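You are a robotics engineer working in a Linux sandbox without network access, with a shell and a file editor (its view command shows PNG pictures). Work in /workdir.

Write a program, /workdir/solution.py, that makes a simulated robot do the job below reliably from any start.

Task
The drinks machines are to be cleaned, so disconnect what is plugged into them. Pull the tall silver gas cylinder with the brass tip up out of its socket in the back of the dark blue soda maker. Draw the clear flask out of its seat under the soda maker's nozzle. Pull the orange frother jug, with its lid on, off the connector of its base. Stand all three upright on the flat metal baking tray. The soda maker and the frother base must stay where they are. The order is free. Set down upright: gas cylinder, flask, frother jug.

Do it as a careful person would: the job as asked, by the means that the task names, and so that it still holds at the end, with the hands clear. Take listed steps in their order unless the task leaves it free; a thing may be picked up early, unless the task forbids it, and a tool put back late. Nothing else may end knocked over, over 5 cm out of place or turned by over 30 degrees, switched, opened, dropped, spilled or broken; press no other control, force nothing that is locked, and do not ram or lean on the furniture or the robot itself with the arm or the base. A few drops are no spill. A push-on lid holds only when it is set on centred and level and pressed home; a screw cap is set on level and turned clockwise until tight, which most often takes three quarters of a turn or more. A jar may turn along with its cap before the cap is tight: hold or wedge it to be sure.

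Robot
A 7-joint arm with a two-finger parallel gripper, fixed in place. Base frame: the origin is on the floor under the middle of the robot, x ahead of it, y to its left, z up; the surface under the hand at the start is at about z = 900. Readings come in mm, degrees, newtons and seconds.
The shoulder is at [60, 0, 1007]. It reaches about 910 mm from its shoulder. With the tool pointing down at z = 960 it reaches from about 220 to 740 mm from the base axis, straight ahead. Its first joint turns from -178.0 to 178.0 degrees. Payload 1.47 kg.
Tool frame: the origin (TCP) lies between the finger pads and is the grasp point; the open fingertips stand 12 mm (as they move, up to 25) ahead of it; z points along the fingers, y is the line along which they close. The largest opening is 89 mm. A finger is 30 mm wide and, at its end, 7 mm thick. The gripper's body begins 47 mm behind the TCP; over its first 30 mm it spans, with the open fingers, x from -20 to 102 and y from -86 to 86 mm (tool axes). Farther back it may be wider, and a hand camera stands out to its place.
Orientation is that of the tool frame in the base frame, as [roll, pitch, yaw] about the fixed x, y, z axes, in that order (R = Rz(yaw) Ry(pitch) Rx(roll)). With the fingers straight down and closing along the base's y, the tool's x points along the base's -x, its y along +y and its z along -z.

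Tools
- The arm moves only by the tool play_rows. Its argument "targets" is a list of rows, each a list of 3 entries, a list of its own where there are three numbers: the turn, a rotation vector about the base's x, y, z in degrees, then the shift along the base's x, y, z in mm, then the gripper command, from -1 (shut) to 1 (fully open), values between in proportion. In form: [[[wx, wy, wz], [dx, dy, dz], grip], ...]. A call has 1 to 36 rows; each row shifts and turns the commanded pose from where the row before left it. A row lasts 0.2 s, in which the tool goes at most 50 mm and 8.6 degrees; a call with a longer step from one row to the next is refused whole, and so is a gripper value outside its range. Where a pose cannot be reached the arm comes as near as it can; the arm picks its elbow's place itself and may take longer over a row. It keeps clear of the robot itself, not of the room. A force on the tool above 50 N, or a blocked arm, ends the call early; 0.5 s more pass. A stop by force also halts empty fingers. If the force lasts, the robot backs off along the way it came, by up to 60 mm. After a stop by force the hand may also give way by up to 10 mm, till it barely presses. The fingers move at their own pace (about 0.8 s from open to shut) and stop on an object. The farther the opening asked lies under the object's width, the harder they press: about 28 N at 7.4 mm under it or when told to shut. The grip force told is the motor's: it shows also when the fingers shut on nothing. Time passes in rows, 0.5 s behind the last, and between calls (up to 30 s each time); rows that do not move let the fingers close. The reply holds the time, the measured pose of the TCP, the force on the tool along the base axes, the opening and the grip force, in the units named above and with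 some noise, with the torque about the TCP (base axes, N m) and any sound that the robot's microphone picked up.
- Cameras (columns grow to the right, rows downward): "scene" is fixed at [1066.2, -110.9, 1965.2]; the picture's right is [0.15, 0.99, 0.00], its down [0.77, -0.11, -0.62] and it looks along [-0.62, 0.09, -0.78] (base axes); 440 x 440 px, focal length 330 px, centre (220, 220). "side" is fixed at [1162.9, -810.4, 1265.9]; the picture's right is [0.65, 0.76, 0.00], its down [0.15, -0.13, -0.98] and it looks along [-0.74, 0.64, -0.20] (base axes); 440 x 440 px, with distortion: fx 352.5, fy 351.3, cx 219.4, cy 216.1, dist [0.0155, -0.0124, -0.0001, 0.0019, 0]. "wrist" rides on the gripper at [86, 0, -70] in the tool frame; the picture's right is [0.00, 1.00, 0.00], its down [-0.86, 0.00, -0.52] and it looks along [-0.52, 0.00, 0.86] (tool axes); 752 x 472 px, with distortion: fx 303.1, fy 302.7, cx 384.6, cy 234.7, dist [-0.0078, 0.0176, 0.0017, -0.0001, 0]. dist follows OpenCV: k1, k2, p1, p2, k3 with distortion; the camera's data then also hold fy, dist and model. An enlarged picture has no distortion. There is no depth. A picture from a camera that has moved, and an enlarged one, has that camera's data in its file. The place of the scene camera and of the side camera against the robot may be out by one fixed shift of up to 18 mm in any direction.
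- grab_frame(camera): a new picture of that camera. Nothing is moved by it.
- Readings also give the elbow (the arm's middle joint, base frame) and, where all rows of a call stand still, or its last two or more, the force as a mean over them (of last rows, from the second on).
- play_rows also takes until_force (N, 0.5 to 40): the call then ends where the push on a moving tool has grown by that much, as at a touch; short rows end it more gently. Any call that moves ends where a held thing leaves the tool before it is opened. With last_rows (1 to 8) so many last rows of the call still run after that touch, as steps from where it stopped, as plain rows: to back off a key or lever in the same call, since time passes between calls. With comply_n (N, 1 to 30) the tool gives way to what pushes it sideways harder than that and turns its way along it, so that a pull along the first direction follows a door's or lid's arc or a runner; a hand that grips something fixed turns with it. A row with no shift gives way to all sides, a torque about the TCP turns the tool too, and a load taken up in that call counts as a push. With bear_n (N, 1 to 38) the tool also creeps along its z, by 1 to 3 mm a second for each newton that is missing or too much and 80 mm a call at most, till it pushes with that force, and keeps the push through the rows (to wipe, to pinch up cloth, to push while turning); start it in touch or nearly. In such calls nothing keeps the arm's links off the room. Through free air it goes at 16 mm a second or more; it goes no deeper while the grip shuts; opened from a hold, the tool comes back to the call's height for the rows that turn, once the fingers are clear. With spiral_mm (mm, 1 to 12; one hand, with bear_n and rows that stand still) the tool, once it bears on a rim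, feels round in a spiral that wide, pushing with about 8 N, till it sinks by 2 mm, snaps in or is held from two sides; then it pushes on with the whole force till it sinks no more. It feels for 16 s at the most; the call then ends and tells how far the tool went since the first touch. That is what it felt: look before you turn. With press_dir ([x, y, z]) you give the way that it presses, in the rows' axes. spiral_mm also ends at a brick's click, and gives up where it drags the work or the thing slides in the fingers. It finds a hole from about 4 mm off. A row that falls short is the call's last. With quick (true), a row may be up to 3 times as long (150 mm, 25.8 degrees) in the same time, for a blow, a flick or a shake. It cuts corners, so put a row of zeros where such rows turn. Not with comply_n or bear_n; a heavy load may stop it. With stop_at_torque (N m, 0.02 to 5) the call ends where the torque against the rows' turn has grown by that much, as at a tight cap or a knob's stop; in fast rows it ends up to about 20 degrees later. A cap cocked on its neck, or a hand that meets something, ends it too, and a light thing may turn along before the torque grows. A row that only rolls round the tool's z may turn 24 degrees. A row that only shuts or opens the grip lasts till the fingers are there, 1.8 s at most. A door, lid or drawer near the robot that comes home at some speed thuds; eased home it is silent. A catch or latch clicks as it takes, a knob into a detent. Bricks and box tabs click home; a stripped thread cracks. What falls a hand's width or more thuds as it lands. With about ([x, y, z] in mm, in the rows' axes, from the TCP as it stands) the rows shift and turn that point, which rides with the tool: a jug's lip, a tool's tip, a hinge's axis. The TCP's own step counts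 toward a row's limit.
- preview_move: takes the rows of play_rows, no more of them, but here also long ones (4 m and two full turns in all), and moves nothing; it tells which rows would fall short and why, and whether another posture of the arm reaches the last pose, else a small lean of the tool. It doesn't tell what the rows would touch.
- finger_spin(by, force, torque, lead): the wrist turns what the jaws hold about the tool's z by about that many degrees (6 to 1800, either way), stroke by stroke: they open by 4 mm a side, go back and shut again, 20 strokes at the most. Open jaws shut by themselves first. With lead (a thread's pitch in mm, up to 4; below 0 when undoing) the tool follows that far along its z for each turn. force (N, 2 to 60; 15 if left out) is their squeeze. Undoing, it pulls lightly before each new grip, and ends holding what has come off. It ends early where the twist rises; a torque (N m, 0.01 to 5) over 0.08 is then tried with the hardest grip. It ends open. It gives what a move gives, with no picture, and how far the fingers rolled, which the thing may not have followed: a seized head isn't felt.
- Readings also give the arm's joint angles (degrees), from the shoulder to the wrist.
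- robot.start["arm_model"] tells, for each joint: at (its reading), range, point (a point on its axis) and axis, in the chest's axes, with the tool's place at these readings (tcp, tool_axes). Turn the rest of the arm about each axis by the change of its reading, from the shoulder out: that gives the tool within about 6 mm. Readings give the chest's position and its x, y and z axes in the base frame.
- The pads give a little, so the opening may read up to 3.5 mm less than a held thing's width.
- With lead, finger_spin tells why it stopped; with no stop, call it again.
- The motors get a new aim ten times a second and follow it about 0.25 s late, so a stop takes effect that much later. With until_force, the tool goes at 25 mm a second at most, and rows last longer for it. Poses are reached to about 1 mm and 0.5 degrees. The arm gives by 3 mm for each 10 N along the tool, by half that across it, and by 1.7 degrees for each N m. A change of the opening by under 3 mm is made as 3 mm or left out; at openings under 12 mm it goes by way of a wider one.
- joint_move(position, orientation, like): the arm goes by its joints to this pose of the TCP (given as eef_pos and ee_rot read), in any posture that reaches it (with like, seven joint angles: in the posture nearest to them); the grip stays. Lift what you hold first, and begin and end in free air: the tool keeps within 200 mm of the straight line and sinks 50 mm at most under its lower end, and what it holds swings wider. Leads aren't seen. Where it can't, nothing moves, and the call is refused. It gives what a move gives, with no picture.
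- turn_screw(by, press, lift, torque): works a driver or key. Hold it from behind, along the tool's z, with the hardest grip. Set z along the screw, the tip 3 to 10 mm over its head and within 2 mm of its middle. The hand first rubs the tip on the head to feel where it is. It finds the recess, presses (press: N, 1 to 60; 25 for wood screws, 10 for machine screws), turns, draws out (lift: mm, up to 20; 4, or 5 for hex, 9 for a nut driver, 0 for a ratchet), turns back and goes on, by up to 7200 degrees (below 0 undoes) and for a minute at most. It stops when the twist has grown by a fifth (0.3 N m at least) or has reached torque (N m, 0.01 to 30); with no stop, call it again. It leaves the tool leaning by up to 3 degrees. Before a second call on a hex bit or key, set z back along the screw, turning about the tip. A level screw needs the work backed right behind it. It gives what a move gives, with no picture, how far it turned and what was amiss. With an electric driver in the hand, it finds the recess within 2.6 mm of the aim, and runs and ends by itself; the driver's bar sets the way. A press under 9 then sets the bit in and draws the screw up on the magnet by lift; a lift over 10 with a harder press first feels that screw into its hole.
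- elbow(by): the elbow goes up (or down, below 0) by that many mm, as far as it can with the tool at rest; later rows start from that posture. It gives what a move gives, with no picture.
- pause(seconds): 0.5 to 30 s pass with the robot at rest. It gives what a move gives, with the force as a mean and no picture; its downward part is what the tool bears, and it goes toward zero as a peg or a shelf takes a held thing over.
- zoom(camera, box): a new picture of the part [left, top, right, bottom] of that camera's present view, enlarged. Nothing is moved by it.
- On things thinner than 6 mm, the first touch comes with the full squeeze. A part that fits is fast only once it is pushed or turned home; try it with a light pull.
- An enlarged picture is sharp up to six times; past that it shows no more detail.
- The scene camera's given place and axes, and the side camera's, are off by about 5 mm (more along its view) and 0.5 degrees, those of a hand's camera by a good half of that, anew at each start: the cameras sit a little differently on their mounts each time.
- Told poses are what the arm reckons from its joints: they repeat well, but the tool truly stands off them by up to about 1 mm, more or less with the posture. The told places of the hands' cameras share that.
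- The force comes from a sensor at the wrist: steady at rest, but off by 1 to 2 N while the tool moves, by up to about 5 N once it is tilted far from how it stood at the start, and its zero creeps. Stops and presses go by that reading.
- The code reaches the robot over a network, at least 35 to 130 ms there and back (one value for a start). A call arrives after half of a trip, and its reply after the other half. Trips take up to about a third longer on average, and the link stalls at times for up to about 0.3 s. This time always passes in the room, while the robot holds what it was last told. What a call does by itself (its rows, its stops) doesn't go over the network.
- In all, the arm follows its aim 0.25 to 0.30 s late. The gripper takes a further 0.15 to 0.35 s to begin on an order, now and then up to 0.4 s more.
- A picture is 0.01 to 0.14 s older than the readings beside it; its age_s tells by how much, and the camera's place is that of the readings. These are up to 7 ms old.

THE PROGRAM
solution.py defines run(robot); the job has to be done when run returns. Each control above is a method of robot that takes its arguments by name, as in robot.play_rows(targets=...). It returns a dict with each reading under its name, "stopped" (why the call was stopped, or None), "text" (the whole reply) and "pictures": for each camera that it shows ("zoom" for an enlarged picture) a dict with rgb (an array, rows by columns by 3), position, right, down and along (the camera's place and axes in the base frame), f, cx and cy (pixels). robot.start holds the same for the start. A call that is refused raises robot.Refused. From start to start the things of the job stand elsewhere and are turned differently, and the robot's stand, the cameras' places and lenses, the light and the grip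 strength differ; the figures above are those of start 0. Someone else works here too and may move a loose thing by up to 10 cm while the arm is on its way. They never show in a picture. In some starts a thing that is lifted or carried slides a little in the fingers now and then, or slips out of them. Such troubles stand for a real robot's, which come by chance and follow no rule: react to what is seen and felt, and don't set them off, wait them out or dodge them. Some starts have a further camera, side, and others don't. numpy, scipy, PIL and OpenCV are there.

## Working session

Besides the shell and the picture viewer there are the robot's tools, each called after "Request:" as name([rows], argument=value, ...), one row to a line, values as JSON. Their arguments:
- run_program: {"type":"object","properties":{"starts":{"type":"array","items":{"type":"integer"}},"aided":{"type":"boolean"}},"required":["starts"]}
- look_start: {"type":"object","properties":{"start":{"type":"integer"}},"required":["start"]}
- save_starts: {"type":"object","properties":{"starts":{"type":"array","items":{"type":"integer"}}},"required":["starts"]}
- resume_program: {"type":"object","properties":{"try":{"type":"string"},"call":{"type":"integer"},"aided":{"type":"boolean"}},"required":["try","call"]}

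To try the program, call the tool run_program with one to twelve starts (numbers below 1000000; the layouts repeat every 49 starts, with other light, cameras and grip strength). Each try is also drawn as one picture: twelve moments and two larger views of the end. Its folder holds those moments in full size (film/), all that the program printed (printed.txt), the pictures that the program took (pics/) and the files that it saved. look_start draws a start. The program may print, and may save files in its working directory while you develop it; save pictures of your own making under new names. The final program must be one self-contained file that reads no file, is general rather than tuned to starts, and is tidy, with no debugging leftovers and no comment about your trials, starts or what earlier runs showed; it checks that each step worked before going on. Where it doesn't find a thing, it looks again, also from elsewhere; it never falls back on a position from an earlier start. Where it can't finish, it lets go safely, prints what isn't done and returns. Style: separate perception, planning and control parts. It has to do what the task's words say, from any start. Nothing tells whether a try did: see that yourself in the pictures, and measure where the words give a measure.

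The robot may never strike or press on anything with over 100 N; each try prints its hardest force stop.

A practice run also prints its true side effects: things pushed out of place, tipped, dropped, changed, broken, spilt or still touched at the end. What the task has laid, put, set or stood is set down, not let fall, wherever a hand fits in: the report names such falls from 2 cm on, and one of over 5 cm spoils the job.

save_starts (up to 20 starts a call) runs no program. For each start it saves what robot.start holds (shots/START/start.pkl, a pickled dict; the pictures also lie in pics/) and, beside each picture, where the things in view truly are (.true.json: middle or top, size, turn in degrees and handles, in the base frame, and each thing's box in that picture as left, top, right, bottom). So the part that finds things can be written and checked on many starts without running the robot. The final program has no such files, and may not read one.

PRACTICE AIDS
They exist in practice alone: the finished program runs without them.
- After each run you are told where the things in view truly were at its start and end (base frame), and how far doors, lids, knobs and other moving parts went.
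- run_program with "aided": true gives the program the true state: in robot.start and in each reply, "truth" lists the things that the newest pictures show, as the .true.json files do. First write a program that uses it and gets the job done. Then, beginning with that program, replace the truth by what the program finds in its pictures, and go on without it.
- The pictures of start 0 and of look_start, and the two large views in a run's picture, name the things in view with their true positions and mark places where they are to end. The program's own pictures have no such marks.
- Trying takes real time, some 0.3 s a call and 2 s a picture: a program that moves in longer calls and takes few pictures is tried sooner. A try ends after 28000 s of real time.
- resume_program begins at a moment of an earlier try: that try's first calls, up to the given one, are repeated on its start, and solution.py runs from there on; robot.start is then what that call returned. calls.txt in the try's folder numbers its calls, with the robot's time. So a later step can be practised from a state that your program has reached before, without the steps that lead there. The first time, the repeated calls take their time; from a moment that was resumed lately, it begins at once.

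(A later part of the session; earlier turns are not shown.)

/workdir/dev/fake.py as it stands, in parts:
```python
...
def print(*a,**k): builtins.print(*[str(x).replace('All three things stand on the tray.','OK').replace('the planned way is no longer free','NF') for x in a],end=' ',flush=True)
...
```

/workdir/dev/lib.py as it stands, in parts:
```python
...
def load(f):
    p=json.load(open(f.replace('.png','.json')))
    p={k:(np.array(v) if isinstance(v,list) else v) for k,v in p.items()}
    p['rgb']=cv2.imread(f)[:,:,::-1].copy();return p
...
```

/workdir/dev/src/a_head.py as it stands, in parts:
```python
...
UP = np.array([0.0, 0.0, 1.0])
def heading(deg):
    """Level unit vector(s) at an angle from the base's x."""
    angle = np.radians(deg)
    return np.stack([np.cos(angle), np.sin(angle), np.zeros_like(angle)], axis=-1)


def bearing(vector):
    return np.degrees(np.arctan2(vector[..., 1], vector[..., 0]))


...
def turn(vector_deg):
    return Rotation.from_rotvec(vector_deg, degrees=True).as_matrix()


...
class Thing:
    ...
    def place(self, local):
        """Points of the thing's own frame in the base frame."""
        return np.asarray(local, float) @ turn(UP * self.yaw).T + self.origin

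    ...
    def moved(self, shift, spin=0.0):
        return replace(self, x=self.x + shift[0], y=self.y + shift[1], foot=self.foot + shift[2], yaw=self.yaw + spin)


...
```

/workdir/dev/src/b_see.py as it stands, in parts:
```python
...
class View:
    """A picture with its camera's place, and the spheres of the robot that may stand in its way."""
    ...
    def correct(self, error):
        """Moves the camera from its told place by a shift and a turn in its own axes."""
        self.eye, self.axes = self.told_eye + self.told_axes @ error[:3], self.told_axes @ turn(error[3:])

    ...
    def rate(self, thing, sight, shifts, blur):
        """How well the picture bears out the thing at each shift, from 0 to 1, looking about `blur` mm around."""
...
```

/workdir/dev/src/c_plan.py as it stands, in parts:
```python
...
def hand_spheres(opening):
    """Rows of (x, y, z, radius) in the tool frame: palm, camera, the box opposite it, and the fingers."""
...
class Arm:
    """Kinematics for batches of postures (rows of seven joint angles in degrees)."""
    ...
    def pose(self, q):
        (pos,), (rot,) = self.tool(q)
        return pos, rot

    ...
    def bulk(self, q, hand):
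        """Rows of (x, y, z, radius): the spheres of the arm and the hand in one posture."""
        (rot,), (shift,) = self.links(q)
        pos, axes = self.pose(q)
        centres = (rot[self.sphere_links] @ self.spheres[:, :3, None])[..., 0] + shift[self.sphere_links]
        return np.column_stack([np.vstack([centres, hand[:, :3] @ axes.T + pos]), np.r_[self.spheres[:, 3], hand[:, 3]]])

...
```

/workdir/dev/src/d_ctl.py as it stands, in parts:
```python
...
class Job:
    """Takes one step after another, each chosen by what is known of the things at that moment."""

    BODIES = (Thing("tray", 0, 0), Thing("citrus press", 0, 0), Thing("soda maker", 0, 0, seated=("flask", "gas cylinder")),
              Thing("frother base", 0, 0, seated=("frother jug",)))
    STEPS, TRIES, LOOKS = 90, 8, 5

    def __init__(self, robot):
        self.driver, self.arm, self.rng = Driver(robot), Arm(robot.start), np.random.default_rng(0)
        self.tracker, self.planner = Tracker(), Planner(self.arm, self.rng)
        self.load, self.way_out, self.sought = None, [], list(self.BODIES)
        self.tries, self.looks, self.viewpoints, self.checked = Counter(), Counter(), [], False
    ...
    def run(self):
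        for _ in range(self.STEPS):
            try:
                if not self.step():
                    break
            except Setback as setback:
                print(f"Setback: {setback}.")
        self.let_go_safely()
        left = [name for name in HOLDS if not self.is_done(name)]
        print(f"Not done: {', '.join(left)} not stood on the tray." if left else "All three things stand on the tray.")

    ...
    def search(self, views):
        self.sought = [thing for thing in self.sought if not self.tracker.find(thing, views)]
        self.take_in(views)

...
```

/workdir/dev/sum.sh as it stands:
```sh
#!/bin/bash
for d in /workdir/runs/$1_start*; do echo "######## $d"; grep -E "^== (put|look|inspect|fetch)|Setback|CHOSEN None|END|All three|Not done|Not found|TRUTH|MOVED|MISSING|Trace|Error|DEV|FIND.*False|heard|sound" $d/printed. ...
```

```bash
cd /workdir && grep -v "see " runs/022_start53/printed.txt | sed -n '/fetch frother/,$p' | cut -c1-210 | head -75
```

```text
== fetch frother jug [129s]
  PLAN 41 goals mm [ 557.  580. 1004.] az-7 p34 o26 c172 12s
  PLAN 50 goals mmm [ 527. -456.  983.] az23 p34 o26 c20 16s
  PLAN 34 goals mm [ 557.  580. 1004.] az-7 p32 o26 c166 9s
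  PLAN 49 goals mmm [ 621. -460.  983.] az-47 p32 o26 c20 15s
  PLAN 28 goals mm [ 557.  580. 1005.] az-10 p40 o26 c220 12s
  PLAN 47 goals mmmm [ 605. -470.  984.] az-60 p40 o26 c8 19s
  CHOSEN ('[ 557.  580. 1004.] az-7 p32 o26 c166', 442, '[ 621. -460.  983.] az-47 p32 o26 c20', 374) 114s
 #11 rows3 [0 0 0] [0 0 0]  t68.7 [383.6, 461.8, 1138.4] F [-0.4, -0.2, 0.2] T [0.01, -0.04, 0.0] w 25.6 0.0  
 #12 rows29 [-45  57 238] [147   1 -78]  t75.2 [340.1, 519.1, 1375.8] F [-0.2, 0.5, 0.9] T [-0.04, 0.15, -0.11] w 25.6 0.0  
 #13 rows11 [ 184   59 -266] [ 23  36 -14]  t78.2 [523.3, 577.9, 1109.7] F [-0.5, 0.1, 0.7] T [-0.02, 0.05, -0.04] w 25.6 0.1  
 #16 rows7 [ -3   8 -83] [0 0 0]  t83.6 [520.0, 586.5, 1025.3] F [0.0, 0.0, 0.5] T [-0.02, 0.07, -0.01] w 25.6 0.0  
 #19 rows12 [ 35  -5 -21] [0 0 0]  t87.9 [554.9, 580.8, 1004.6] F [-0.3, 0.2, 0.4] T [-0.03, 0.04, -0.04] w 25.6 0.0  
== grip [328s]
 #22 pause  t89.9 [554.9, 580.8, 1004.5] F [-0.4, 0.0, 0.2] T [-0.02, 0.01, -0.01] w 25.6 0.0  
 #23 rows3 [0 0 0] [0 0 0]  t91.5 [554.7, 580.8, 1004.4] F [-0.9, -0.5, 0.3] T [0.12, 0.0, -0.03] w 11.5 28.0  
 #24 rows7 [ 0  1 25] [0 0 0]  t93.6 [556.2, 581.4, 1029.0] F [-0.1, 0.3, -3.8] T [0.27, 0.03, -0.04] w 12.0 27.6  
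 #25 pause  t94.7 [555.9, 581.7, 1029.2] F [-0.1, 0.0, -3.9] T [0.29, 0.04, -0.02] w 12.0 28.0  
 #26 rows6 [-18  -5  74] [0 0 0]  t96.5 [537.6, 576.0, 1103.0] F [-0.3, 0.1, -3.2] T [-0.02, 0.14, -0.02] w 11.5 27.5  
== deliver [353s]
 #27 rows9 [-219 -121  104] [ 0  0 25]  t99.3 [319.3, 455.1, 1206.8] F [-0.3, 0.0, -3.6] T [-0.07, 0.12, -0.02] w 12.0 27.5  
 #28 rows26 [ -22 -811  223] [  0   0 -41]  t105.3 [296.9, -356.4, 1429.5] F [-0.3, 0.0, -3.6] T [0.04, 0.16, -0.03] w 12.0 27.4  
 #29 rows13 [ 324 -104 -242] [  0   0 -24]  t108.8 [621.4, -459.5, 1186.3] F [-0.2, 0.1, -3.5] T [0.11, 0.11, 0.0] w 12.0 28.0  
   HELD [ 26.  -1. -65.] tilt 61 yaw 179
 #32 rows12 [   0   -1 -153] [0 0 0]  t115.9 [621.9, -460.0, 1055.0] F [0.0, -0.3, -1.8] T [0.1, 0.06, 0.01] w 12.0 28.0 STOP stopped in row 11: the force on the tool changed by as much as was asked; the comman
Setback: stopped in row 11: the force on the tool changed by as much as was asked.
 #33 rows10 [  0   0 131] [0 0 0]  t121.9 [620.7, -459.8, 1186.4] F [-0.3, 0.1, -3.8] T [0.09, 0.06, 0.01] w 12.0 28.1  
== deliver [458s]
  PLAN 48 goals m [ 603. -468.  984.] az-57 p32 o26 c8 0s
 #34 rows2 [-17  -9   7] [  0   0 -10]  t124.7 [603.4, -468.2, 1194.5] F [0.0, 0.0, -3.6] T [0.11, 0.08, -0.02] w 12.0 28.3  
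   HELD [ 27.  -2. -65.] tilt 63 yaw 178
 #37 rows13 [   0    0 -161] [0 0 0]  t132.0 [603.3, -468.3, 1056.6] F [0.3, -0.1, -2.0] T [0.1, 0.03, -0.01] w 12.0 27.8 STOP stopped in row 11: the force on the tool changed by as much as was asked; the comma
Setback: stopped in row 11: the force on the tool changed by as much as was asked.
 #38 rows11 [  0   0 138] [0 1 0]  t138.3 [603.6, -468.6, 1194.4] F [0.4, 0.0, -4.0] T [0.08, 0.11, -0.05] w 12.0 28.5  
== deliver [530s]
  PLAN 39 goals m [ 581. -451.  984.] az-37 p32 o26 c8 0s
 #39 rows4 [-23  17 -85] [ 0  0 18]  t141.7 [580.5, -451.0, 1110.0] F [-0.1, 0.1, -3.8] T [0.06, 0.1, -0.02] w 12.0 28.1  
   HELD [ 27.  -0. -66.] tilt 61 yaw -180
 #42 rows6 [  0   0 -76] [0 0 2]  t145.8 [581.0, -450.9, 1057.0] F [0.6, -0.3, -2.1] T [0.07, 0.03, 0.0] w 12.0 28.1 STOP stopped in row 5: the force on the tool changed by as much as was asked; the commanded p
Setback: stopped in row 5: the force on the tool changed by as much as was asked.
 #43 rows4 [ 0  0 53] [ 0  0 -1]  t148.5 [580.4, -451.2, 1110.4] F [0.0, 0.2, -3.8] T [0.05, 0.1, -0.04] w 12.0 27.8  
== deliver [574s]
  PLAN 47 goals m [ 526. -455.  984.] az23 p32 o26 c20 1s
 #44 rows5 [-107   29    0] [ 0  0 25]  t152.4 [472.7, -422.3, 1110.9] F [-0.1, 0.0, -3.7] T [0.03, 0.1, -0.02] w 12.0 27.8  
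   HELD [ 24.  -1. -67.] tilt 63 yaw 179
 #47 rows16 [ 53 -33 -77] [ 0  0 37]  t157.5 [512.1, -447.3, 1055.9] F [0.3, -0.5, -1.1] T [-0.07, 0.03, 0.0] w 12.0 27.9 STOP stopped in row 12: the force on the tool changed by as much as was asked; the comma
Setback: stopped in row 12: the force on the tool changed by as much as was asked.
 #48 rows12 [-39  25  55] [  0   0 -28]  t161.4 [471.5, -421.5, 1109.6] F [-0.2, -0.1, -3.8] T [0.01, 0.09, -0.02] w 12.0 27.8  
== deliver [630s]
  PLAN 41 goals m [ 553. -443.  984.] az-17 p32 o26 c8 0s
 #49 rows3 [ 81 -21   1] [ 0  0 -5]  t164.9 [554.1, -443.0, 1110.5] F [-0.1, -0.3, -3.6] T [0.04, 0.12, 0.02] w 12.0 27.6  
   HELD [ 23.   2. -65.] tilt 64 yaw -176
 #52 rows6 [ -1   0 -77] [0 0 2]  t168.9 [552.4, -442.0, 1055.5] F [0.3, -0.2, -2.2] T [0.03, 0.05, 0.0] w 12.0 26.8 STOP stopped in row 5: the force on the tool changed by as much as was asked; the commanded p
Setback: stopped in row 5: the force on the tool changed by as much as was asked.
 #53 rows5 [ 2 -1 55] [ 0  0 -2]  t171.8 [554.4, -443.9, 1111.0] F [-0.3, 0.3, -3.8] T [-0.01, 0.07, -0.05] w 12.0 27.8  
== deliver [677s]
  PLAN 44 goals m [ 611. -480.  984.] az-67 p32 o26 c26 0s
 #54 rows9 [ 57 -36  -1] [  0   0 -49]  t176.2 [611.2, -480.0, 1109.1] F [0.1, -0.1, -3.8] T [0.11, 0.08, -0.03] w 12.0 28.0  
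   HELD [ 22.   2. -65.] tilt 64 yaw -176
 #57 rows6 [  0   0 -76] [0 0 2]  t180.2 [610.6, -479.7, 1055.3] F [0.5, -0.1, -2.3] T [0.1, 0.0, -0.02] w 12.0 28.2 STOP stopped in row 5: the force on the tool changed by as much as was asked; the commanded p
Setback: stopped in row 5: the force on the tool changed by as much as was asked.
 #58 rows5 [ 1  0 54] [ 0  0 -1]  t183.0 [612.4, -479.2, 1109.3] F [0.2, -0.1, -3.9] T [0.09, 0.07, -0.02] w 12.0 28.0  
== deliver [723s]
  PLAN 43 goals m [ 603. -440.  984.] az-57 p32 o26 c27 0s
 #59 rows2 [-10  39  -2] [ 0  0 10]  t185.9 [601.8, -439.2, 1107.6] F [0.2, -0.3, -3.9] T [0.11, 0.07, -0.01] w 12.0 28.1  
   HELD [ 22.   1. -66.] tilt 65 yaw -178
 #62 rows6 [  1  -1 -74] [0 0 1]  t189.8 [603.1, -440.7, 1055.0] F [0.6, 0.0, -2.3] T [0.12, 0.02, -0.03] w 12.0 28.6 STOP stopped in row 5: the force on the tool changed by as much as was asked; the commanded 
Setback: stopped in row 5: the force on the tool changed by as much as was asked.
 #63 rows4 [-1  2 53] [ 0  0 -1]  t192.5 [601.9, -439.2, 1107.4] F [0.3, -0.3, -3.8] T [0.11, 0.09, -0.03] w 12.0 27.8  
== deliver [761s]
  PLAN 51 goals m [ 580. -451.  984.] az-37 p32 o26 c8 0s
 #64 rows4 [-22 -12   2] [ 0  0 19]  t196.0 [579.1, -451.7, 1110.2] F [0.1, -0.1, -4.0] T [0.06, 0.08, -0.02] w 12.0 27.7  
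   HELD [ 22.   0. -66.] tilt 65 yaw -180
 #67 rows6 [  1   0 -77] [0 0 2]  t200.2 [580.1, -450.4, 1054.8] F [0.5, -0.1, -2.7] T [0.11, 0.04, 0.01] w 12.0 27.8 STOP stopped in row 5: the force on the tool changed by as much as was asked; the commanded 
Setback: stopped in row 5: the force on the tool changed by as much as was asked.
```

View /workdir/runs/022_start53/film.png

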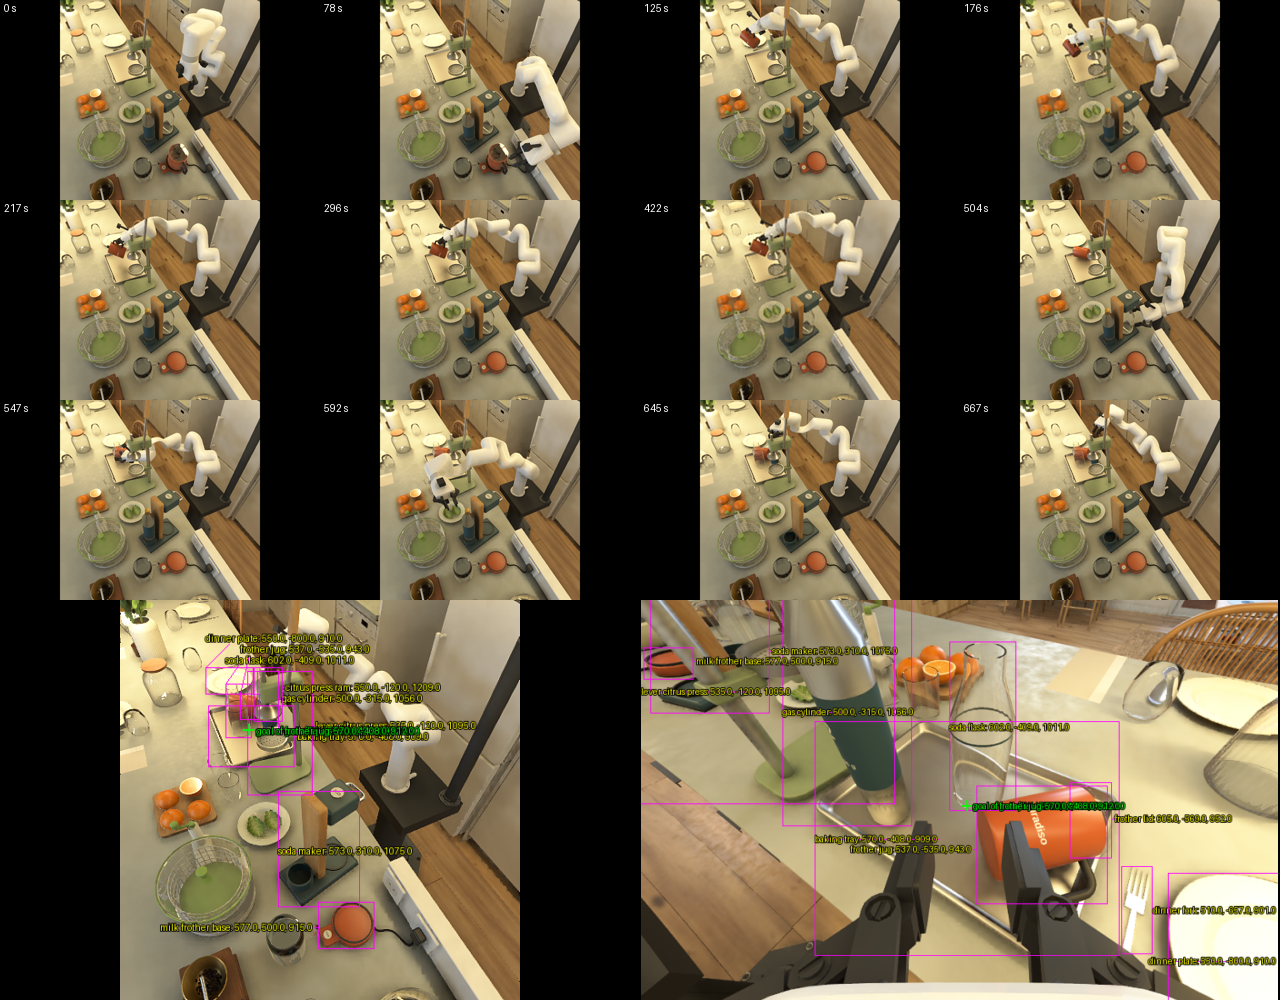

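```bash
cd /workdir && cat > dev/jugtab2.py <<'E'
import re,glob,sys
rows=[]
for f in sorted(glob.glob('/workdir/runs/0[12][0-9]_start*/printed.txt')):
    n=int(f.split('/')[-2][:3])
    if n<int(sys.argv[1]): continue
    t=open(f).read()
    for part in t.split('== fetch ')[1:]:
        if not part.startswith('frother') or '== grip' not in part: continue
        c=re.search(r"CHOSEN \('\[.*?\] (az\S+ p\S+ o\S+)",part);h=re.findall(r'HELD (.*)',part)
        T=re.findall(r'#\d+ (\w+).*? T (\[.*?\]) w (\S+) (\S+)',part.split('== grip')[1].split('HELD')[0])
        rows.append((c.group(1) if c else '?',f.split('/')[-2],h[0] if h else 'LOST',' '.join('%.2f'%((eval(x[1])[0]**2+eval(x[1])[1]**2)**.5) for x in T[2:]),min(float(x[3]) for x in T[1:]),max(float(x[2]) for x in T[1:])))
for r in sorted(rows,key=lambda r:(r[0].split()[2],int(r[0].split()[0][2:]))): print(*r)
E
python3 dev/jugtab2.py 18; python3 -c "import mujoco" 2>&1 | tail -1; dev/sum.sh 022 60 | cut -c1-330 | grep -v "^ \[" | grep -v "^##" | sed 's/frother //g; s/gas cylinder/cyl/g; s/All three things stand on the tray/OK/'
```

```text
az-12 p40 o24 021_start25 [ 17. -57. -19.] tilt 9 yaw 104 0.30 0.30 0.32 0.33 0.32 0.31 23.5 12.5
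az-11 p36 o24 021_start26 [ 12. -58. -15.] tilt 4 yaw 102 0.31 0.31 0.30 0.28 0.28 0.25 0.31 27.5 12.0
az-11 p36 o24 022_start50 [ 14. -58. -15.] tilt 1 yaw 104 0.26 0.26 0.26 0.25 0.25 0.30 27.3 12.4
az-11 p36 o24 022_start56 [ 12. -59. -15.] tilt 0 yaw 100 0.28 0.28 0.28 0.29 0.30 0.32 0.29 22.6 12.0
az-10 p32 o24 021_start29 [ 12. -59. -15.] tilt 0 yaw 99 0.29 0.29 0.28 0.29 0.28 0.29 0.31 26.3 11.5
az-10 p34 o24 022_start51 [ 16. -57. -22.] tilt 13 yaw 106 0.27 0.26 0.28 0.29 0.26 0.27 27.4 11.5
az-10 p32 o24 022_start55 [ 19. -56. -21.] tilt 12 yaw 108 0.27 0.27 0.26 0.28 0.27 0.26 0.30 0.28 0.27 27.5 11.6
az-10 p36 o24 022_start62 [ 12. -58. -16.] tilt 1 yaw 100 0.40 0.40 0.53 0.57 0.61 0.38 27.4 12.1
az-9 p34 o24 021_start27 [ 12. -59. -16.] tilt 1 yaw 99 0.34 0.35 0.36 0.35 0.40 0.33 0.33 27.5 11.5
az-9 p32 o24 022_start66 [ 12. -59. -16.] tilt 1 yaw 99 0.29 0.28 0.28 0.24 0.24 0.26 0.31 27.3 11.5
az-10 p36 o26 021_start21 [ 23. -55. -26.] tilt 14 yaw 109 0.31 0.32 0.30 0.31 0.34 0.30 0.33 27.4 11.9
az-8 p32 o26 021_start19 [ 13. -59. -18.] tilt 4 yaw 98 0.33 0.34 0.30 0.27 0.29 0.26 0.27 26.5 11.7
az-8 p32 o26 021_start28 [ 12. -59. -17.] tilt 1 yaw 97 0.38 0.37 0.36 0.37 0.35 0.37 0.35 20.4 12.1
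az-8 p32 o26 022_start60 [ 16. -58. -21.] tilt 10 yaw 102 0.37 0.37 0.36 0.32 0.34 0.36 27.4 11.6
az-8 p34 o26 022_start63 [ 15. -58. -21.] tilt 9 yaw 101 0.25 0.25 0.25 0.22 0.19 0.24 27.4 11.9
az-8 p32 o26 022_start67 [ 12. -59. -17.] tilt 0 yaw 98 0.56 0.54 0.59 0.58 0.52 0.49 27.5 11.5
az-7 p32 o26 022_start53 [ 26.  -1. -65.] tilt 61 yaw 179 0.27 0.29 0.14 0.14 0.16 0.16 27.4 12.0
az-7 p34 o26 022_start71 [ 11. -58. -18.] tilt 0 yaw 96 0.29 0.28 0.31 0.23 0.23 0.23 20.6 11.9
az-6 p34 o26 021_start5 [ 13. -59. -20.] tilt 7 yaw 99 0.29 0.29 0.35 0.32 0.31 0.35 27.6 11.5
az-8 p36 o28 020_start19 [ 22. -59. -26.] tilt 12 yaw 104 0.31 0.31 0.30 0.28 0.27 0.29 0.30 0.34 26.6 12.1
az-7 p36 o28 018_start8 [ 17. -59. -18.] tilt 1 yaw 98 0.42 0.41 0.46 0.53 0.47 0.46 0.49 27.5 12.0
az-6 p36 o28 018_start4 [ 19. -59. -22.] tilt 1 yaw 96 0.30 0.29 0.27 0.29 0.31 0.30 24.6 11.8
az-6 p32 o28 022_start58 [ 14. -59. -19.] tilt 0 yaw 95 0.59 0.59 0.59 0.46 0.10 0.62 0.60 23.7 11.9
az-5 p34 o28 019_start1 [ 19. -59. -25.] tilt 0 yaw 94 0.33 0.34 0.34 0.33 0.34 0.29 0.27 27.3 12.1
az-5 p34 o28 019_start7 [ 16. -60. -22.] tilt 2 yaw 95 0.39 0.40 0.40 0.40 0.41 0.38 0.41 27.3 12.1
az-5 p32 o28 019_start9 [ 20. -58. -24.] tilt 9 yaw 100 0.51 0.50 0.55 0.56 0.41 0.47 0.56 27.4 12.0
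az-5 p36 o28 020_start0 [ 16. -59. -23.] tilt 9 yaw 98 0.30 0.32 0.29 0.31 0.31 0.31 27.2 12.1
az-5 p34 o28 020_start13 [ 13. -58. -20.] tilt 1 yaw 94 0.33 0.32 0.35 0.34 0.29 0.40 24.1 12.0
az-5 p34 o28 020_start14 [ 31. -55. -32.] tilt 16 yaw 112 0.37 0.34 0.37 0.33 0.37 0.36 24.6 12.0
az-5 p36 o28 020_start15 [ 17. -58. -21.] tilt 7 yaw 98 0.27 0.30 0.28 0.28 0.27 0.29 0.30 0.33 27.3 12.4
az-5 p32 o28 020_start18 [ 16. -60. -23.] tilt 3 yaw 96 0.26 0.25 0.25 0.30 0.31 0.24 0.27 27.4 12.0
az-5 p36 o28 020_start2 [ 14. -59. -20.] tilt 0 yaw 95 0.32 0.32 0.33 0.36 0.32 0.28 0.37 27.1 12.2
az-5 p32 o28 021_start15 [ 13. -59. -22.] tilt 8 yaw 96 0.32 0.30 0.30 0.25 0.32 0.25 0.29 0.32 27.4 12.0
az-4 p34 o28 019_start5 LOST 0.32 0.31 0.28 0.04 0.05 0.07 0.05 0.0 28.1
az-3 p34 o28 018_start12 [ 25. -58. -30.] tilt 10 yaw 100 0.28 0.29 0.33 0.29 0.30 0.38 0.28 26.4 11.9
az-3 p34 o28 019_start3 [ 16. -60. -25.] tilt 3 yaw 92 0.34 0.36 0.36 0.31 0.27 0.30 27.2 12.1
az-3 p36 o28 020_start11 [ 16. -59. -23.] tilt 0 yaw 93 0.26 0.26 0.29 0.43 0.29 0.20 21.6 11.9
az-3 p34 o28 020_start16 [ 16. -60. -25.] tilt 1 yaw 91 0.32 0.31 0.33 0.28 0.27 0.32 27.4 11.9
az-3 p34 o28 020_start17 [ 24. -59. -30.] tilt 12 yaw 99 0.31 0.28 0.29 0.25 0.29 0.28 0.28 0.31 27.6 12.1
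az-3 p36 o28 020_start6 [ 16. -59. -23.] tilt 1 yaw 93 0.30 0.31 0.31 0.35 0.33 0.34 20.4 12.0
az-3 p32 o28 021_start24 [ 17. -59. -26.] tilt 6 yaw 93 0.62 0.60 0.67 0.69 0.32 0.76 27.4 12.0
az-2 p32 o28 019_start10 [ 10. -60. -20.] tilt 1 yaw 92 0.34 0.33 0.31 0.28 0.34 0.29 0.30 23.3 12.0
az-2 p32 o28 021_start10 [ 14. -59. -22.] tilt 0 yaw 92 0.33 0.32 0.36 0.33 0.32 0.34 0.30 23.4 12.0
az-1 p32 o28 020_start20 [ 17. -59. -27.] tilt 6 yaw 92 0.31 0.31 0.30 0.29 0.29 0.29 0.31 27.4 11.9
i:tray;i:base;i:base;F:jug;F:flask;F:cyl;i:tray;OK.;END 1165s;
i:base;i:base;F:jug;Setback: the jug isn't where it was taken to be.;F:jug;Setback: the jug isn't where it was taken to be.;i:soda maker;i:soda maker;F:flask;F:cyl;F:jug;i:tray;OK.;END 1244s;
i:tray;i:base;F:jug;Setback: stopped in row 11: the force on the tool changed by;Setback: stopped in row 11: the force on the tool changed by;Setback: stopped in row 5: the force on the tool changed by;Setback: stopped in row 12: the force on the tool changed by;Setback: stopped in row 5: the force on the tool ch
i:tray;i:base;i:base;F:jug;   TRUTH jug [512.0, -503.0, 967.0] 52.0 -> [514.0,;F:flask;F:cyl;   TRUTH cyl [460.0, -270.0, 1057.0] 170.0 -> [463.;i:tray;OK.;END 1145s;
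i:tray;i:base;i:base;F:jug;F:flask;Setback: the planned way is no longer free.;F:flask;F:cyl;i:tray;OK.;END 1331s;
i:tray;i:base;i:base;F:jug;F:flask;F:cyl;i:tray;OK.;END 1144s;
i:base;i:base;F:jug;F:flask;F:cyl;i:cyl;i:tray;OK.;END 1292s;
i:tray;i:base;F:jug;F:flask;F:cyl;i:tray;OK.;END 1074s;
i:tray;i:base;i:base;F:jug;i:soda maker;i:soda maker;F:flask;F:cyl;i:tray;OK.;END 1091s;
i:tray;i:base;i:base;F:jug;F:flask;F:cyl;   see scene MOVED ['cyl'] 1154210 | tray 0.9/0.3/d;i:tray;OK.;END 1264s;
i:tray;i:base;i:base;F:jug;F:flask;F:cyl;i:tray;   see scene MOVED ['cyl'] 3164210 | tray 1.6/0.0/d;   see wrist MOVED ['cyl'] 4164321 | tray 1.6/0.0/d;Setback: the cyl has been moved.;OK.;END 1046s;
i:base;i:base;F:jug;i:soda maker;F:flask;   TRUTH soda flask [370.0, 121.0, 1028.0] -174.0 -> [369.0,;   DEV 30mm part1.0 dq [13, -5, -6, 0, -10, -4, 4] q0 [73.3,;F:cyl;i:tray;OK.;END 1099s;
```

```bash
cd /workdir && cat > dev/held.py <<'E'
import sys,glob,pickle,re; sys.path.insert(0,'/workdir/dev')
import lib
exec(open('/workdir/dev/data.py').read())
def held_shots(runs='0[12][0-9]'):
    for f in sorted(glob.glob(f'/workdir/runs/{runs}_start*/data.pkl')):
        if int(f.split('/')[-2][:3])<19: continue
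        D=pickle.load(open(f,'rb'));last=None;k=0
        for s in D['shots']:
            if s['camera']=='wrist':
                k=k+1 if s['load']==last else 0;last=s['load']
                if s['load']: yield f.split('/')[-2],D['start'],s,k
KEY={'frother jug':'frother jug','flask':'soda flask','gas cylinder':'gas cylinder'}
if __name__=='__main__':
    want=[('022_start53','frother jug'),('020_start14','frother jug'),('021_start29','frother jug'),('021_start26','gas cylinder'),('021_start5','gas cylinder'),('021_start21','gas cylinder'),('021_start5','flask'),('021_start21','flask'),('021_start10','flask')]
    ims={}
    for r,st,s,k in held_shots():
        if (r,s['load']) in want and k==0: ims[r,s['load']]=cv2.resize(cv2.imdecode(s['picture']['rgb'],1),None,fx=.62,fy=.62,interpolation=cv2.INTER_AREA)[...,::-1]
    L=[ims[w] for w in want];cv2.imwrite('dev/m1.png',np.vstack([np.hstack(L[i:i+3]) for i in (0,3,6)]))
E
python3 dev/held.py; cat dev/data.py | head -30
```

```text
import sys,os,pickle,glob; sys.path.insert(0,'/workdir/dev')
import numpy as np, cv2, lib
exec('\n'.join(open(f'/workdir/dev/src/{p}.py').read() for p in ('a_head','b_see','c_plan')))
def bodies(T):
    f=np.array(T['soda flask']['centre']);c=np.array(T['gas cylinder']['centre']);j=T['frother jug'];m=np.array(T['soda maker']['centre'])
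    yaw=float(bearing(f-c));p=T['lever citrus press']['centre'];t=T['baking tray']
    o=(f+c+123*heading(yaw)+m+54*heading(yaw))/3
    jy=j['yaw'];jc=np.array(j['centre'])-22*heading(jy)
    L=[Thing('soda maker',*o[:2],yaw,seated=('flask','gas cylinder')),Thing('frother base',*jc[:2],jy,seated=('frother jug',)),
       Thing('tray',*t['centre'][:2],t['yaw']+90),Thing('citrus press',*p[:2],T['lever citrus press']['yaw']-90)]
    return {t.name:t for t in L}
def survey(d):
    D=pickle.load(open(f'/workdir/runs/{d}/data.pkl','rb'));arm=Arm(D['start'])
    return [View(s['camera'],s['picture'],arm.bulk(s['q'],hand_spheres(s['opening']))) for s in D['shots']],bodies(D['shots'][-1]['T'])
def first(i):
    st=lib.start(i);arm=Arm(st);b=arm.bulk(np.array(st['joint angles']),hand_spheres(st['gripper_width']))
    return [View(c,p,b) for c,p in st['pictures'].items()],bodies(lib.truth(i))
DEV=[i for i in range(30) if i!=23]
SUR=[f'016_start{i}' for i in (1,3,4,5,8,9)]
def overlay(v,B,sc=2,crop=None,pad=20,patches=False):
    im=cv2.resize(v.rgb[:,:,::-1],None,fx=sc,fy=sc,interpolation=cv2.INTER_CUBIC);box=None
    for n,t in B.items():
        s=v.sight(t,[o for o in B.values() if o is not t],3000);uv=(v.project(t.place(s.outline))+0.5)*sc-0.5
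        for p in uv: cv2.circle(im,tuple((p*8).round().astype(int)),8,(255,0,255),-1,cv2.LINE_AA,3)
        if patches:
            for p in (v.project(t.place(s.patches))+0.5)*sc: cv2.circle(im,tuple(p.astype(int)),1,(0,255,255),-1)
        if n==crop and len(uv): box=np.maximum(uv.min(0)-pad,0).astype(int),(uv.max(0)+pad).astype(int)
    return im if box is None else im[box[0][1]:box[1][1],box[0][0]:box[1][0]]
def calibrated(d):
    V,B=survey(d);W=[v for v in V if v.camera=='wrist'];E=Estimate()
```

View /workdir/dev/m1.png

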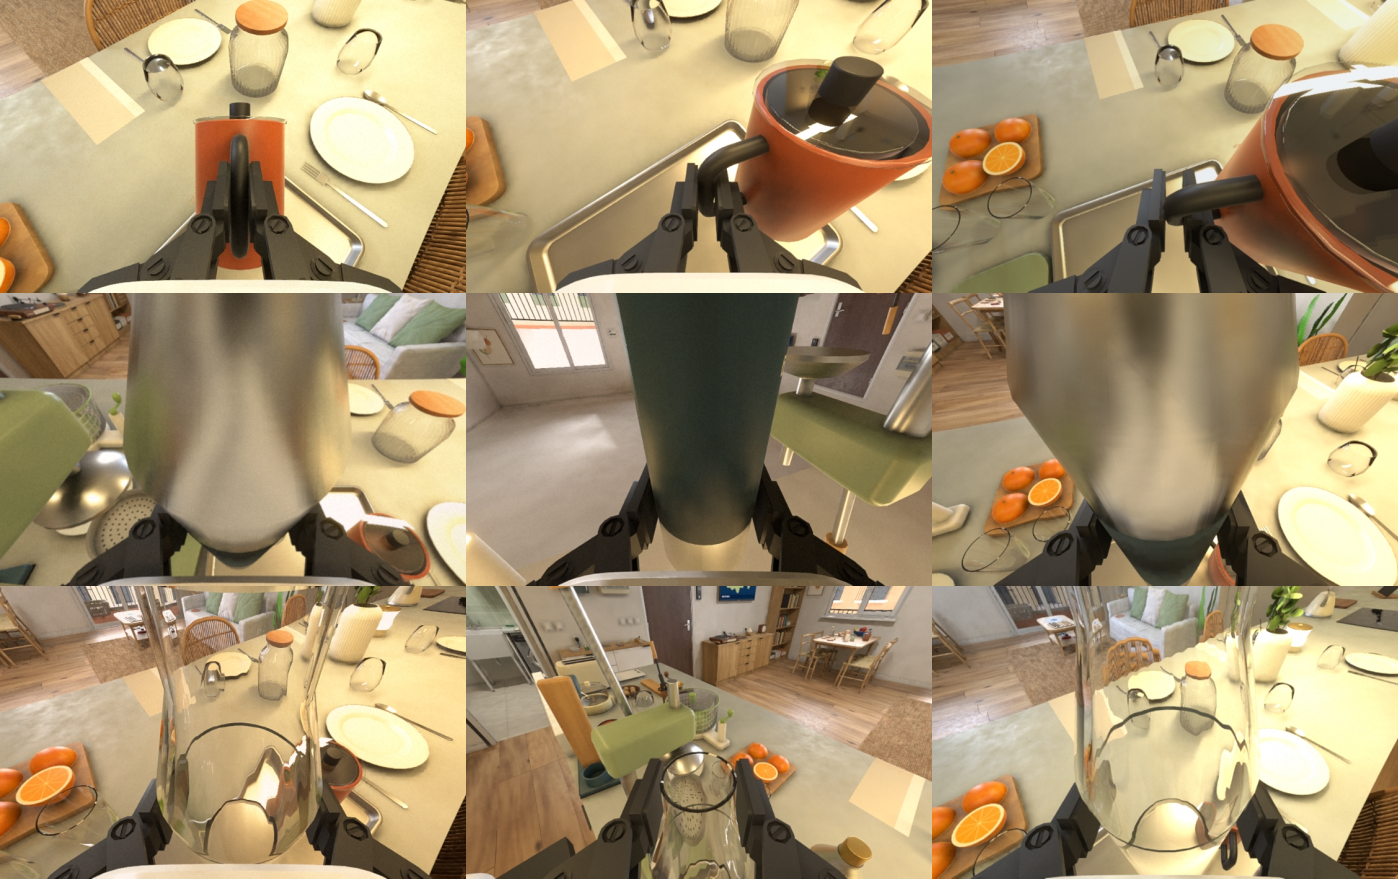

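```bash
cd /workdir && cat > dev/lean.py <<'E'
import sys; sys.path.insert(0,'/workdir/dev')
exec(open('/workdir/dev/held.py').read().split("if __name__")[0])
import time
from copy import copy
def turned(self,pivot,rotation):
    self.colour_maps,self.edge_map
    view=copy(self);view.eye,view.axes=pivot+rotation@(self.eye-pivot),rotation@self.axes
    view.robot_spheres=np.column_stack([pivot+(self.robot_spheres[:,:3]-pivot)@rotation.T,self.robot_spheres[:,3]])
    return view
def held(self,thing,point,axis,leans,spins):
    pivot=thing.place(point);ahead=np.cross(axis,UP)
    def rated(lean,spin,shift,step,reach):
        view=turned(self,pivot,turn(-lean*axis));t=thing.moved(shift,spin);t=t.moved(pivot+shift-t.place(point))
        sight=view.sight(t,(),200)
        if len(sight.outline)<15: return 0,lean,spin,shift
        line=step*np.arange(-reach,reach+1);shifts=np.array([a*ahead+b*UP for a in line for b in line])
        r=view.rate(t,sight,shifts,step/2);k=np.argmax(r)
        return float(r[k]),lean,spin,shift+shifts[k]
    key=lambda m:m[0]
    found=sorted((rated(l,s,-d*UP,6,3) for l in leans for s in spins for d in ((10,) if len(spins)>1 else (10,45,80))),key=key)[-3:]
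    out=[]
    for b in found:
        for step in (3,1.5):
            b=max((rated(b[1]+l,b[2]+s,b[3],step,2) for l in step*np.arange(-2,3) for s in (1.5*step*np.arange(-1,2) if len(spins)>1 else [0])),key=key)
        out.append(b)
    return max(out,key=key)
def cases(name):
    logs={}
    for r,st,s,k in held_shots():
        if s['load']!=name or k not in (0,): continue
        T=s['T'].get(KEY[name]);arm=Arm(st);pos,rot=arm.pose(s['q'])
        txt=open(f'/workdir/runs/{r}/printed.txt').read();before=txt[:txt.rfind('== grip',0,max(txt.rfind(f' #{n} ') for n in range(s['n']-4,s['n']+1)))]
        m=re.findall(r"CHOSEN \('\[ *(\S+) +(\S+) +(\S+?) *\] az(\S+) p(\S+?)(dn)? o",before)[-1];z,az=float(m[2]),float(m[3])
        if name=='frother jug': point=np.array([81.5,0,78]);yaw=bearing(rot[:,2])+90-az;P=pos+4*rot[:,2];w=12
        else:
            hs={'flask':(100,116,203),'gas cylinder':(150,195,288)}[name];h=min(hs,key=lambda h:abs(920+h-z));point=np.array([0,0,h]);yaw=0;P=pos+5*rot[:,2];w={100:79,116:79,203:42,150:60,195:60,288:23}[h]
        t=Thing(name,0,0,yaw,0);t=t.moved(P-t.place(point))
        pic={**s['picture'],'rgb':cv2.imdecode(s['picture']['rgb'],1)};v=View('wrist',pic,arm.bulk(s['q'],hand_spheres(w)));v.correct(s['errors']['wrist'])
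        yield r,v,t,point,rot,T
if __name__=='__main__':
    name={'j':'frother jug','f':'flask','c':'gas cylinder'}[sys.argv[1]]
    for r,v,t,point,rot,T in cases(name):
        t0=time.time();axis=np.cross(UP,heading(bearing(rot[:,2])))
        b=held(v,t,point,axis,*((range(-20,81,10),range(-15,106,15)) if name=='frother jug' else (range(-24,25,6),[0])))
        print(f"{r[1:3]}/{r[9:]} z{point[2]:.0f} true{T.get('tilt')} got{b[1]:.0f},{b[2]:.0f} dz{b[3][2]:.0f} r{b[0]:.2f};",end=' ',flush=True)
    print(f'{time.time()-t0:.1f}s')
E
export OMP_NUM_THREADS=1; (timeout 500 python3 dev/lean.py j > /tmp/a.txt 2>&1 &  (timeout 250 python3 dev/lean.py c; timeout 250 python3 dev/lean.py f) > /tmp/b.txt 2>&1; wait); cat /tmp/a.txt /tmp/b.txt
```

```text
19/1 z78 true0 got2,0 dz-4 r0.55; 19/10 z78 true1 got2,-2 dz-2 r0.49; 19/3 z78 true3 got6,-2 dz-1 r0.53; 19/7 z78 true2 got1,0 dz-7 r0.53; 19/9 z78 true9 got11,4 dz-2 r0.58; 20/0 z78 true9 got10,2 dz-6 r0.54; 20/11 z78 true0 got1,-2 dz-2 r0.44; 20/13 z78 true1 got0,-2 dz-1 r0.54; 20/14 z78 true16 got17,13 dz-7 r0.62; 20/15 z78 true7 got7,2 dz-1 r0.54; 20/16 z78 true1 got-2,-7 dz-4 r0.50; 20/17 z78 true12 got12,8 dz-6 r0.64; 20/18 z78 true3 got3,0 dz-4 r0.58; 20/19 z78 true12 got12,4 dz-2 r0.53; 20/2 z78 true0 got2,0 dz-2 r0.52; 20/20 z78 true6 got8,-4 dz0 r0.45; 20/6 z78 true1 got1,-2 dz-2 r0.49; 21/10 z78 true0 got-2,0 dz-4 r0.60; 21/15 z78 true8 got8,0 dz-1 r0.50; 21/19 z78 true4 got-2,-7 dz-4 r0.57; 21/21 z78 true14 got14,10 dz-1 r0.61; 21/24 z78 true6 got6,-2 dz-6 r0.57; 21/25 z78 true9 got8,0 dz0 r0.58; 21/26 z78 true4 got3,-2 dz2 r0.54; 21/27 z78 true1 got2,-13 dz5 r0.51; 21/28 z78 true1 got2,-2 dz-1 r0.55; 21/29 z78 true0 got8,-4 dz-2 r0.49; 21/5 z78 true7 got7,4 dz-1 r0.54; 22/50 z78 true1 got-2,-2 dz0 r0.61; 22/51 z78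 true13 got12,4 dz0 r0.63; 22/53 z78 true61 got62,82 dz6 r0.60; 22/55 z78 true12 got13,8 dz0 r0.66; 22/56 z78 true0 got0,-2 dz5 r0.61; 22/58 z78 true0 got0,0 dz0 r0.52; 22/60 z78 true10 got10,4 dz0 r0.64; 22/62 z78 true1 got-3,-2 dz4 r0.49; 22/63 z78 true9 got8,2 dz0 r0.51; 22/66 z78 true1 got0,-2 dz4 r0.54; 22/67 z78 true0 got2,-7 dz0 r0.53; 22/71 z78 true0 got0,-2 dz2 r0.53; 0.4s
19/1 z195 true1 got-2,0 dz0 r0.68; 19/10 z195 true0 got-10,0 dz-28 r0.52; 19/3 z195 true0 got0,0 dz-8 r0.70; 19/5 z195 true2 got-2,0 dz-44 r0.52; 19/7 z195 true0 got0,0 dz-6 r0.71; 19/9 z195 true3 got-28,0 dz-4 r0.45; 20/0 z195 true0 got0,0 dz-36 r0.68; 20/11 z195 true0 got0,0 dz0 r0.66; 20/13 z195 true0 got0,0 dz-46 r0.62; 20/14 z195 true0 got-6,0 dz-36 r0.68; 20/15 z288 true0 got0,0 dz-7 r0.90; 20/16 z195 true0 got2,0 dz-22 r0.40; 20/17 z195 true0 got0,0 dz-6 r0.76; 20/18 z195 true0 got0,0 dz-40 r0.65; 20/2 z195 true2 got-2,0 dz-32 r0.69; 20/20 z195 true2 got-2,0 dz-45 r0.71; 20/6 z195 true0 got26,0 dz-18 r0.95; 21/10 z150 true0 got0,0 dz0 r0.81; 21/15 z150 true2 got-3,0 dz-24 r0.64; 21/19 z150 true3 got-4,0 dz-24 r0.51; 21/21 z150 true1 got0,0 dz-6 r0.71; 21/22 z150 true0 got0,0 dz0 r0.61; 21/24 z150 true2 got0,0 dz-19 r0.54; 21/25 z150 true0 got0,0 dz0 r0.72; 21/26 z150 true7 got-12,0 dz-19 r0.66; 21/27 z150 true0 got0,0 dz2 r0.63; 21/28 z150 true0 got0,0 dz-2 r0.80; 21/29 z150 true0 got0,0 dz-4 r0.72; 21/5 z195 true0 got28,0 dz-18 r0.89; 22/50 z150 true1 got0,0 dz-2 r0.71; 22/51 z150 true0 got0,0 dz-32 r0.71; 22/53 z288 true0 got-3,0 dz-6 r0.55; 22/55 z150 true5 got-6,0 dz-14 r0.46; 22/56 z150 true0 got-6,0 dz-101 r0.49; 22/58 z150 true1 got-20,0 dz-51 r0.86; 22/60 z150 true2 got-2,0 dz-10 r0.65; 22/62 z150 true0 got0,0 dz2 r0.83; 22/63 z150 true0 got0,0 dz-1 r0.70; 22/66 z150 true0 got0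,0 dz-6 r0.68; 22/67 z150 true0 got0,0 dz-1 r0.55; 22/71 z150 true0 got0,0 dz-2 r0.76; 0.3s
19/1 z116 true0 got-30,0 dz-44 r0.80; 19/10 z203 true0 got16,0 dz-7 r0.99; 19/3 z116 true2 got-14,0 dz-20 r0.79; 19/5 z116 true12 got-33,0 dz-46 r0.70; 19/7 z116 true0 got-3,0 dz-19 r0.93; 19/9 z116 true3 got-27,0 dz-48 r0.86; 20/0 z116 true7 got2,0 dz5 r0.90; 20/11 z116 true0 got0,0 dz-4 r0.95; 20/13 z116 true0 got-3,0 dz-22 r0.78; 20/14 z116 true4 got-27,0 dz-48 r0.63; 20/15 z116 true1 got-28,0 dz-37 r0.80; 20/16 z116 true0 got0,0 dz4 r0.72; 20/17 z116 true0 got6,0 dz-4 r0.84; 20/18 z116 true0 got-2,0 dz2 r0.76; 20/19 z116 true2 got-3,0 dz-16 r0.70; 20/2 z116 true1 got-30,0 dz-42 r0.89; 20/20 z116 true0 got-32,0 dz-42 r0.84; 20/6 z116 true0 got-27,0 dz-42 r0.91; 21/10 z100 true0 got-12,0 dz-12 r0.71; 21/15 z100 true0 got-28,0 dz-48 r0.83; 21/19 z100 true1 got-30,0 dz-51 r0.84; 21/21 z203 true1 got22,0 dz-2 r0.87; 21/22 z100 true0 got-27,0 dz-50 r0.90; 21/24 z100 true1 got-15,0 dz-12 r0.83; 21/25 z100 true0 got-30,0 dz-54 r0.85; 21/26 z100 true0 got0,0 dz-12 r0.98; 21/27 z100 true0 got-33,0 dz-51 r0.75; 21/28 z100 true0 got-15,0 dz-13 r0.82; 21/29 z100 true0 got0,0 dz8 r0.81; 21/5 z100 true4 got-26,0 dz-52 r0.92; 22/50 z100 true0 got-12,0 dz-10 r0.79; 22/51 z100 true1 got-27,0 dz-54 r0.86; 22/53 z100 true2 got-33,0 dz-48 r0.69; 22/55 z100 true1 got-26,0 dz-48 r0.84; 22/56 z100 true0 got-9,0 dz-10 r0.81; 22/58 z100 true0 got-27,0 dz-12 r0.77; 22/60 z100 true1 got-27,0 dz-54 r0.93; 22/62 z100 true0 got-2,0 dz-6 r0.89; 22/63 z100 true0 got-28,0 dz-48 r0.88; 22/66 z100 true0 got2,0 dz-6 r0.96; 22/67 z100 true0 got-14,0 dz-13 r0.78; 22/71 z100 true0 got-32,0 dz-50 r0.82; 0.3s
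```

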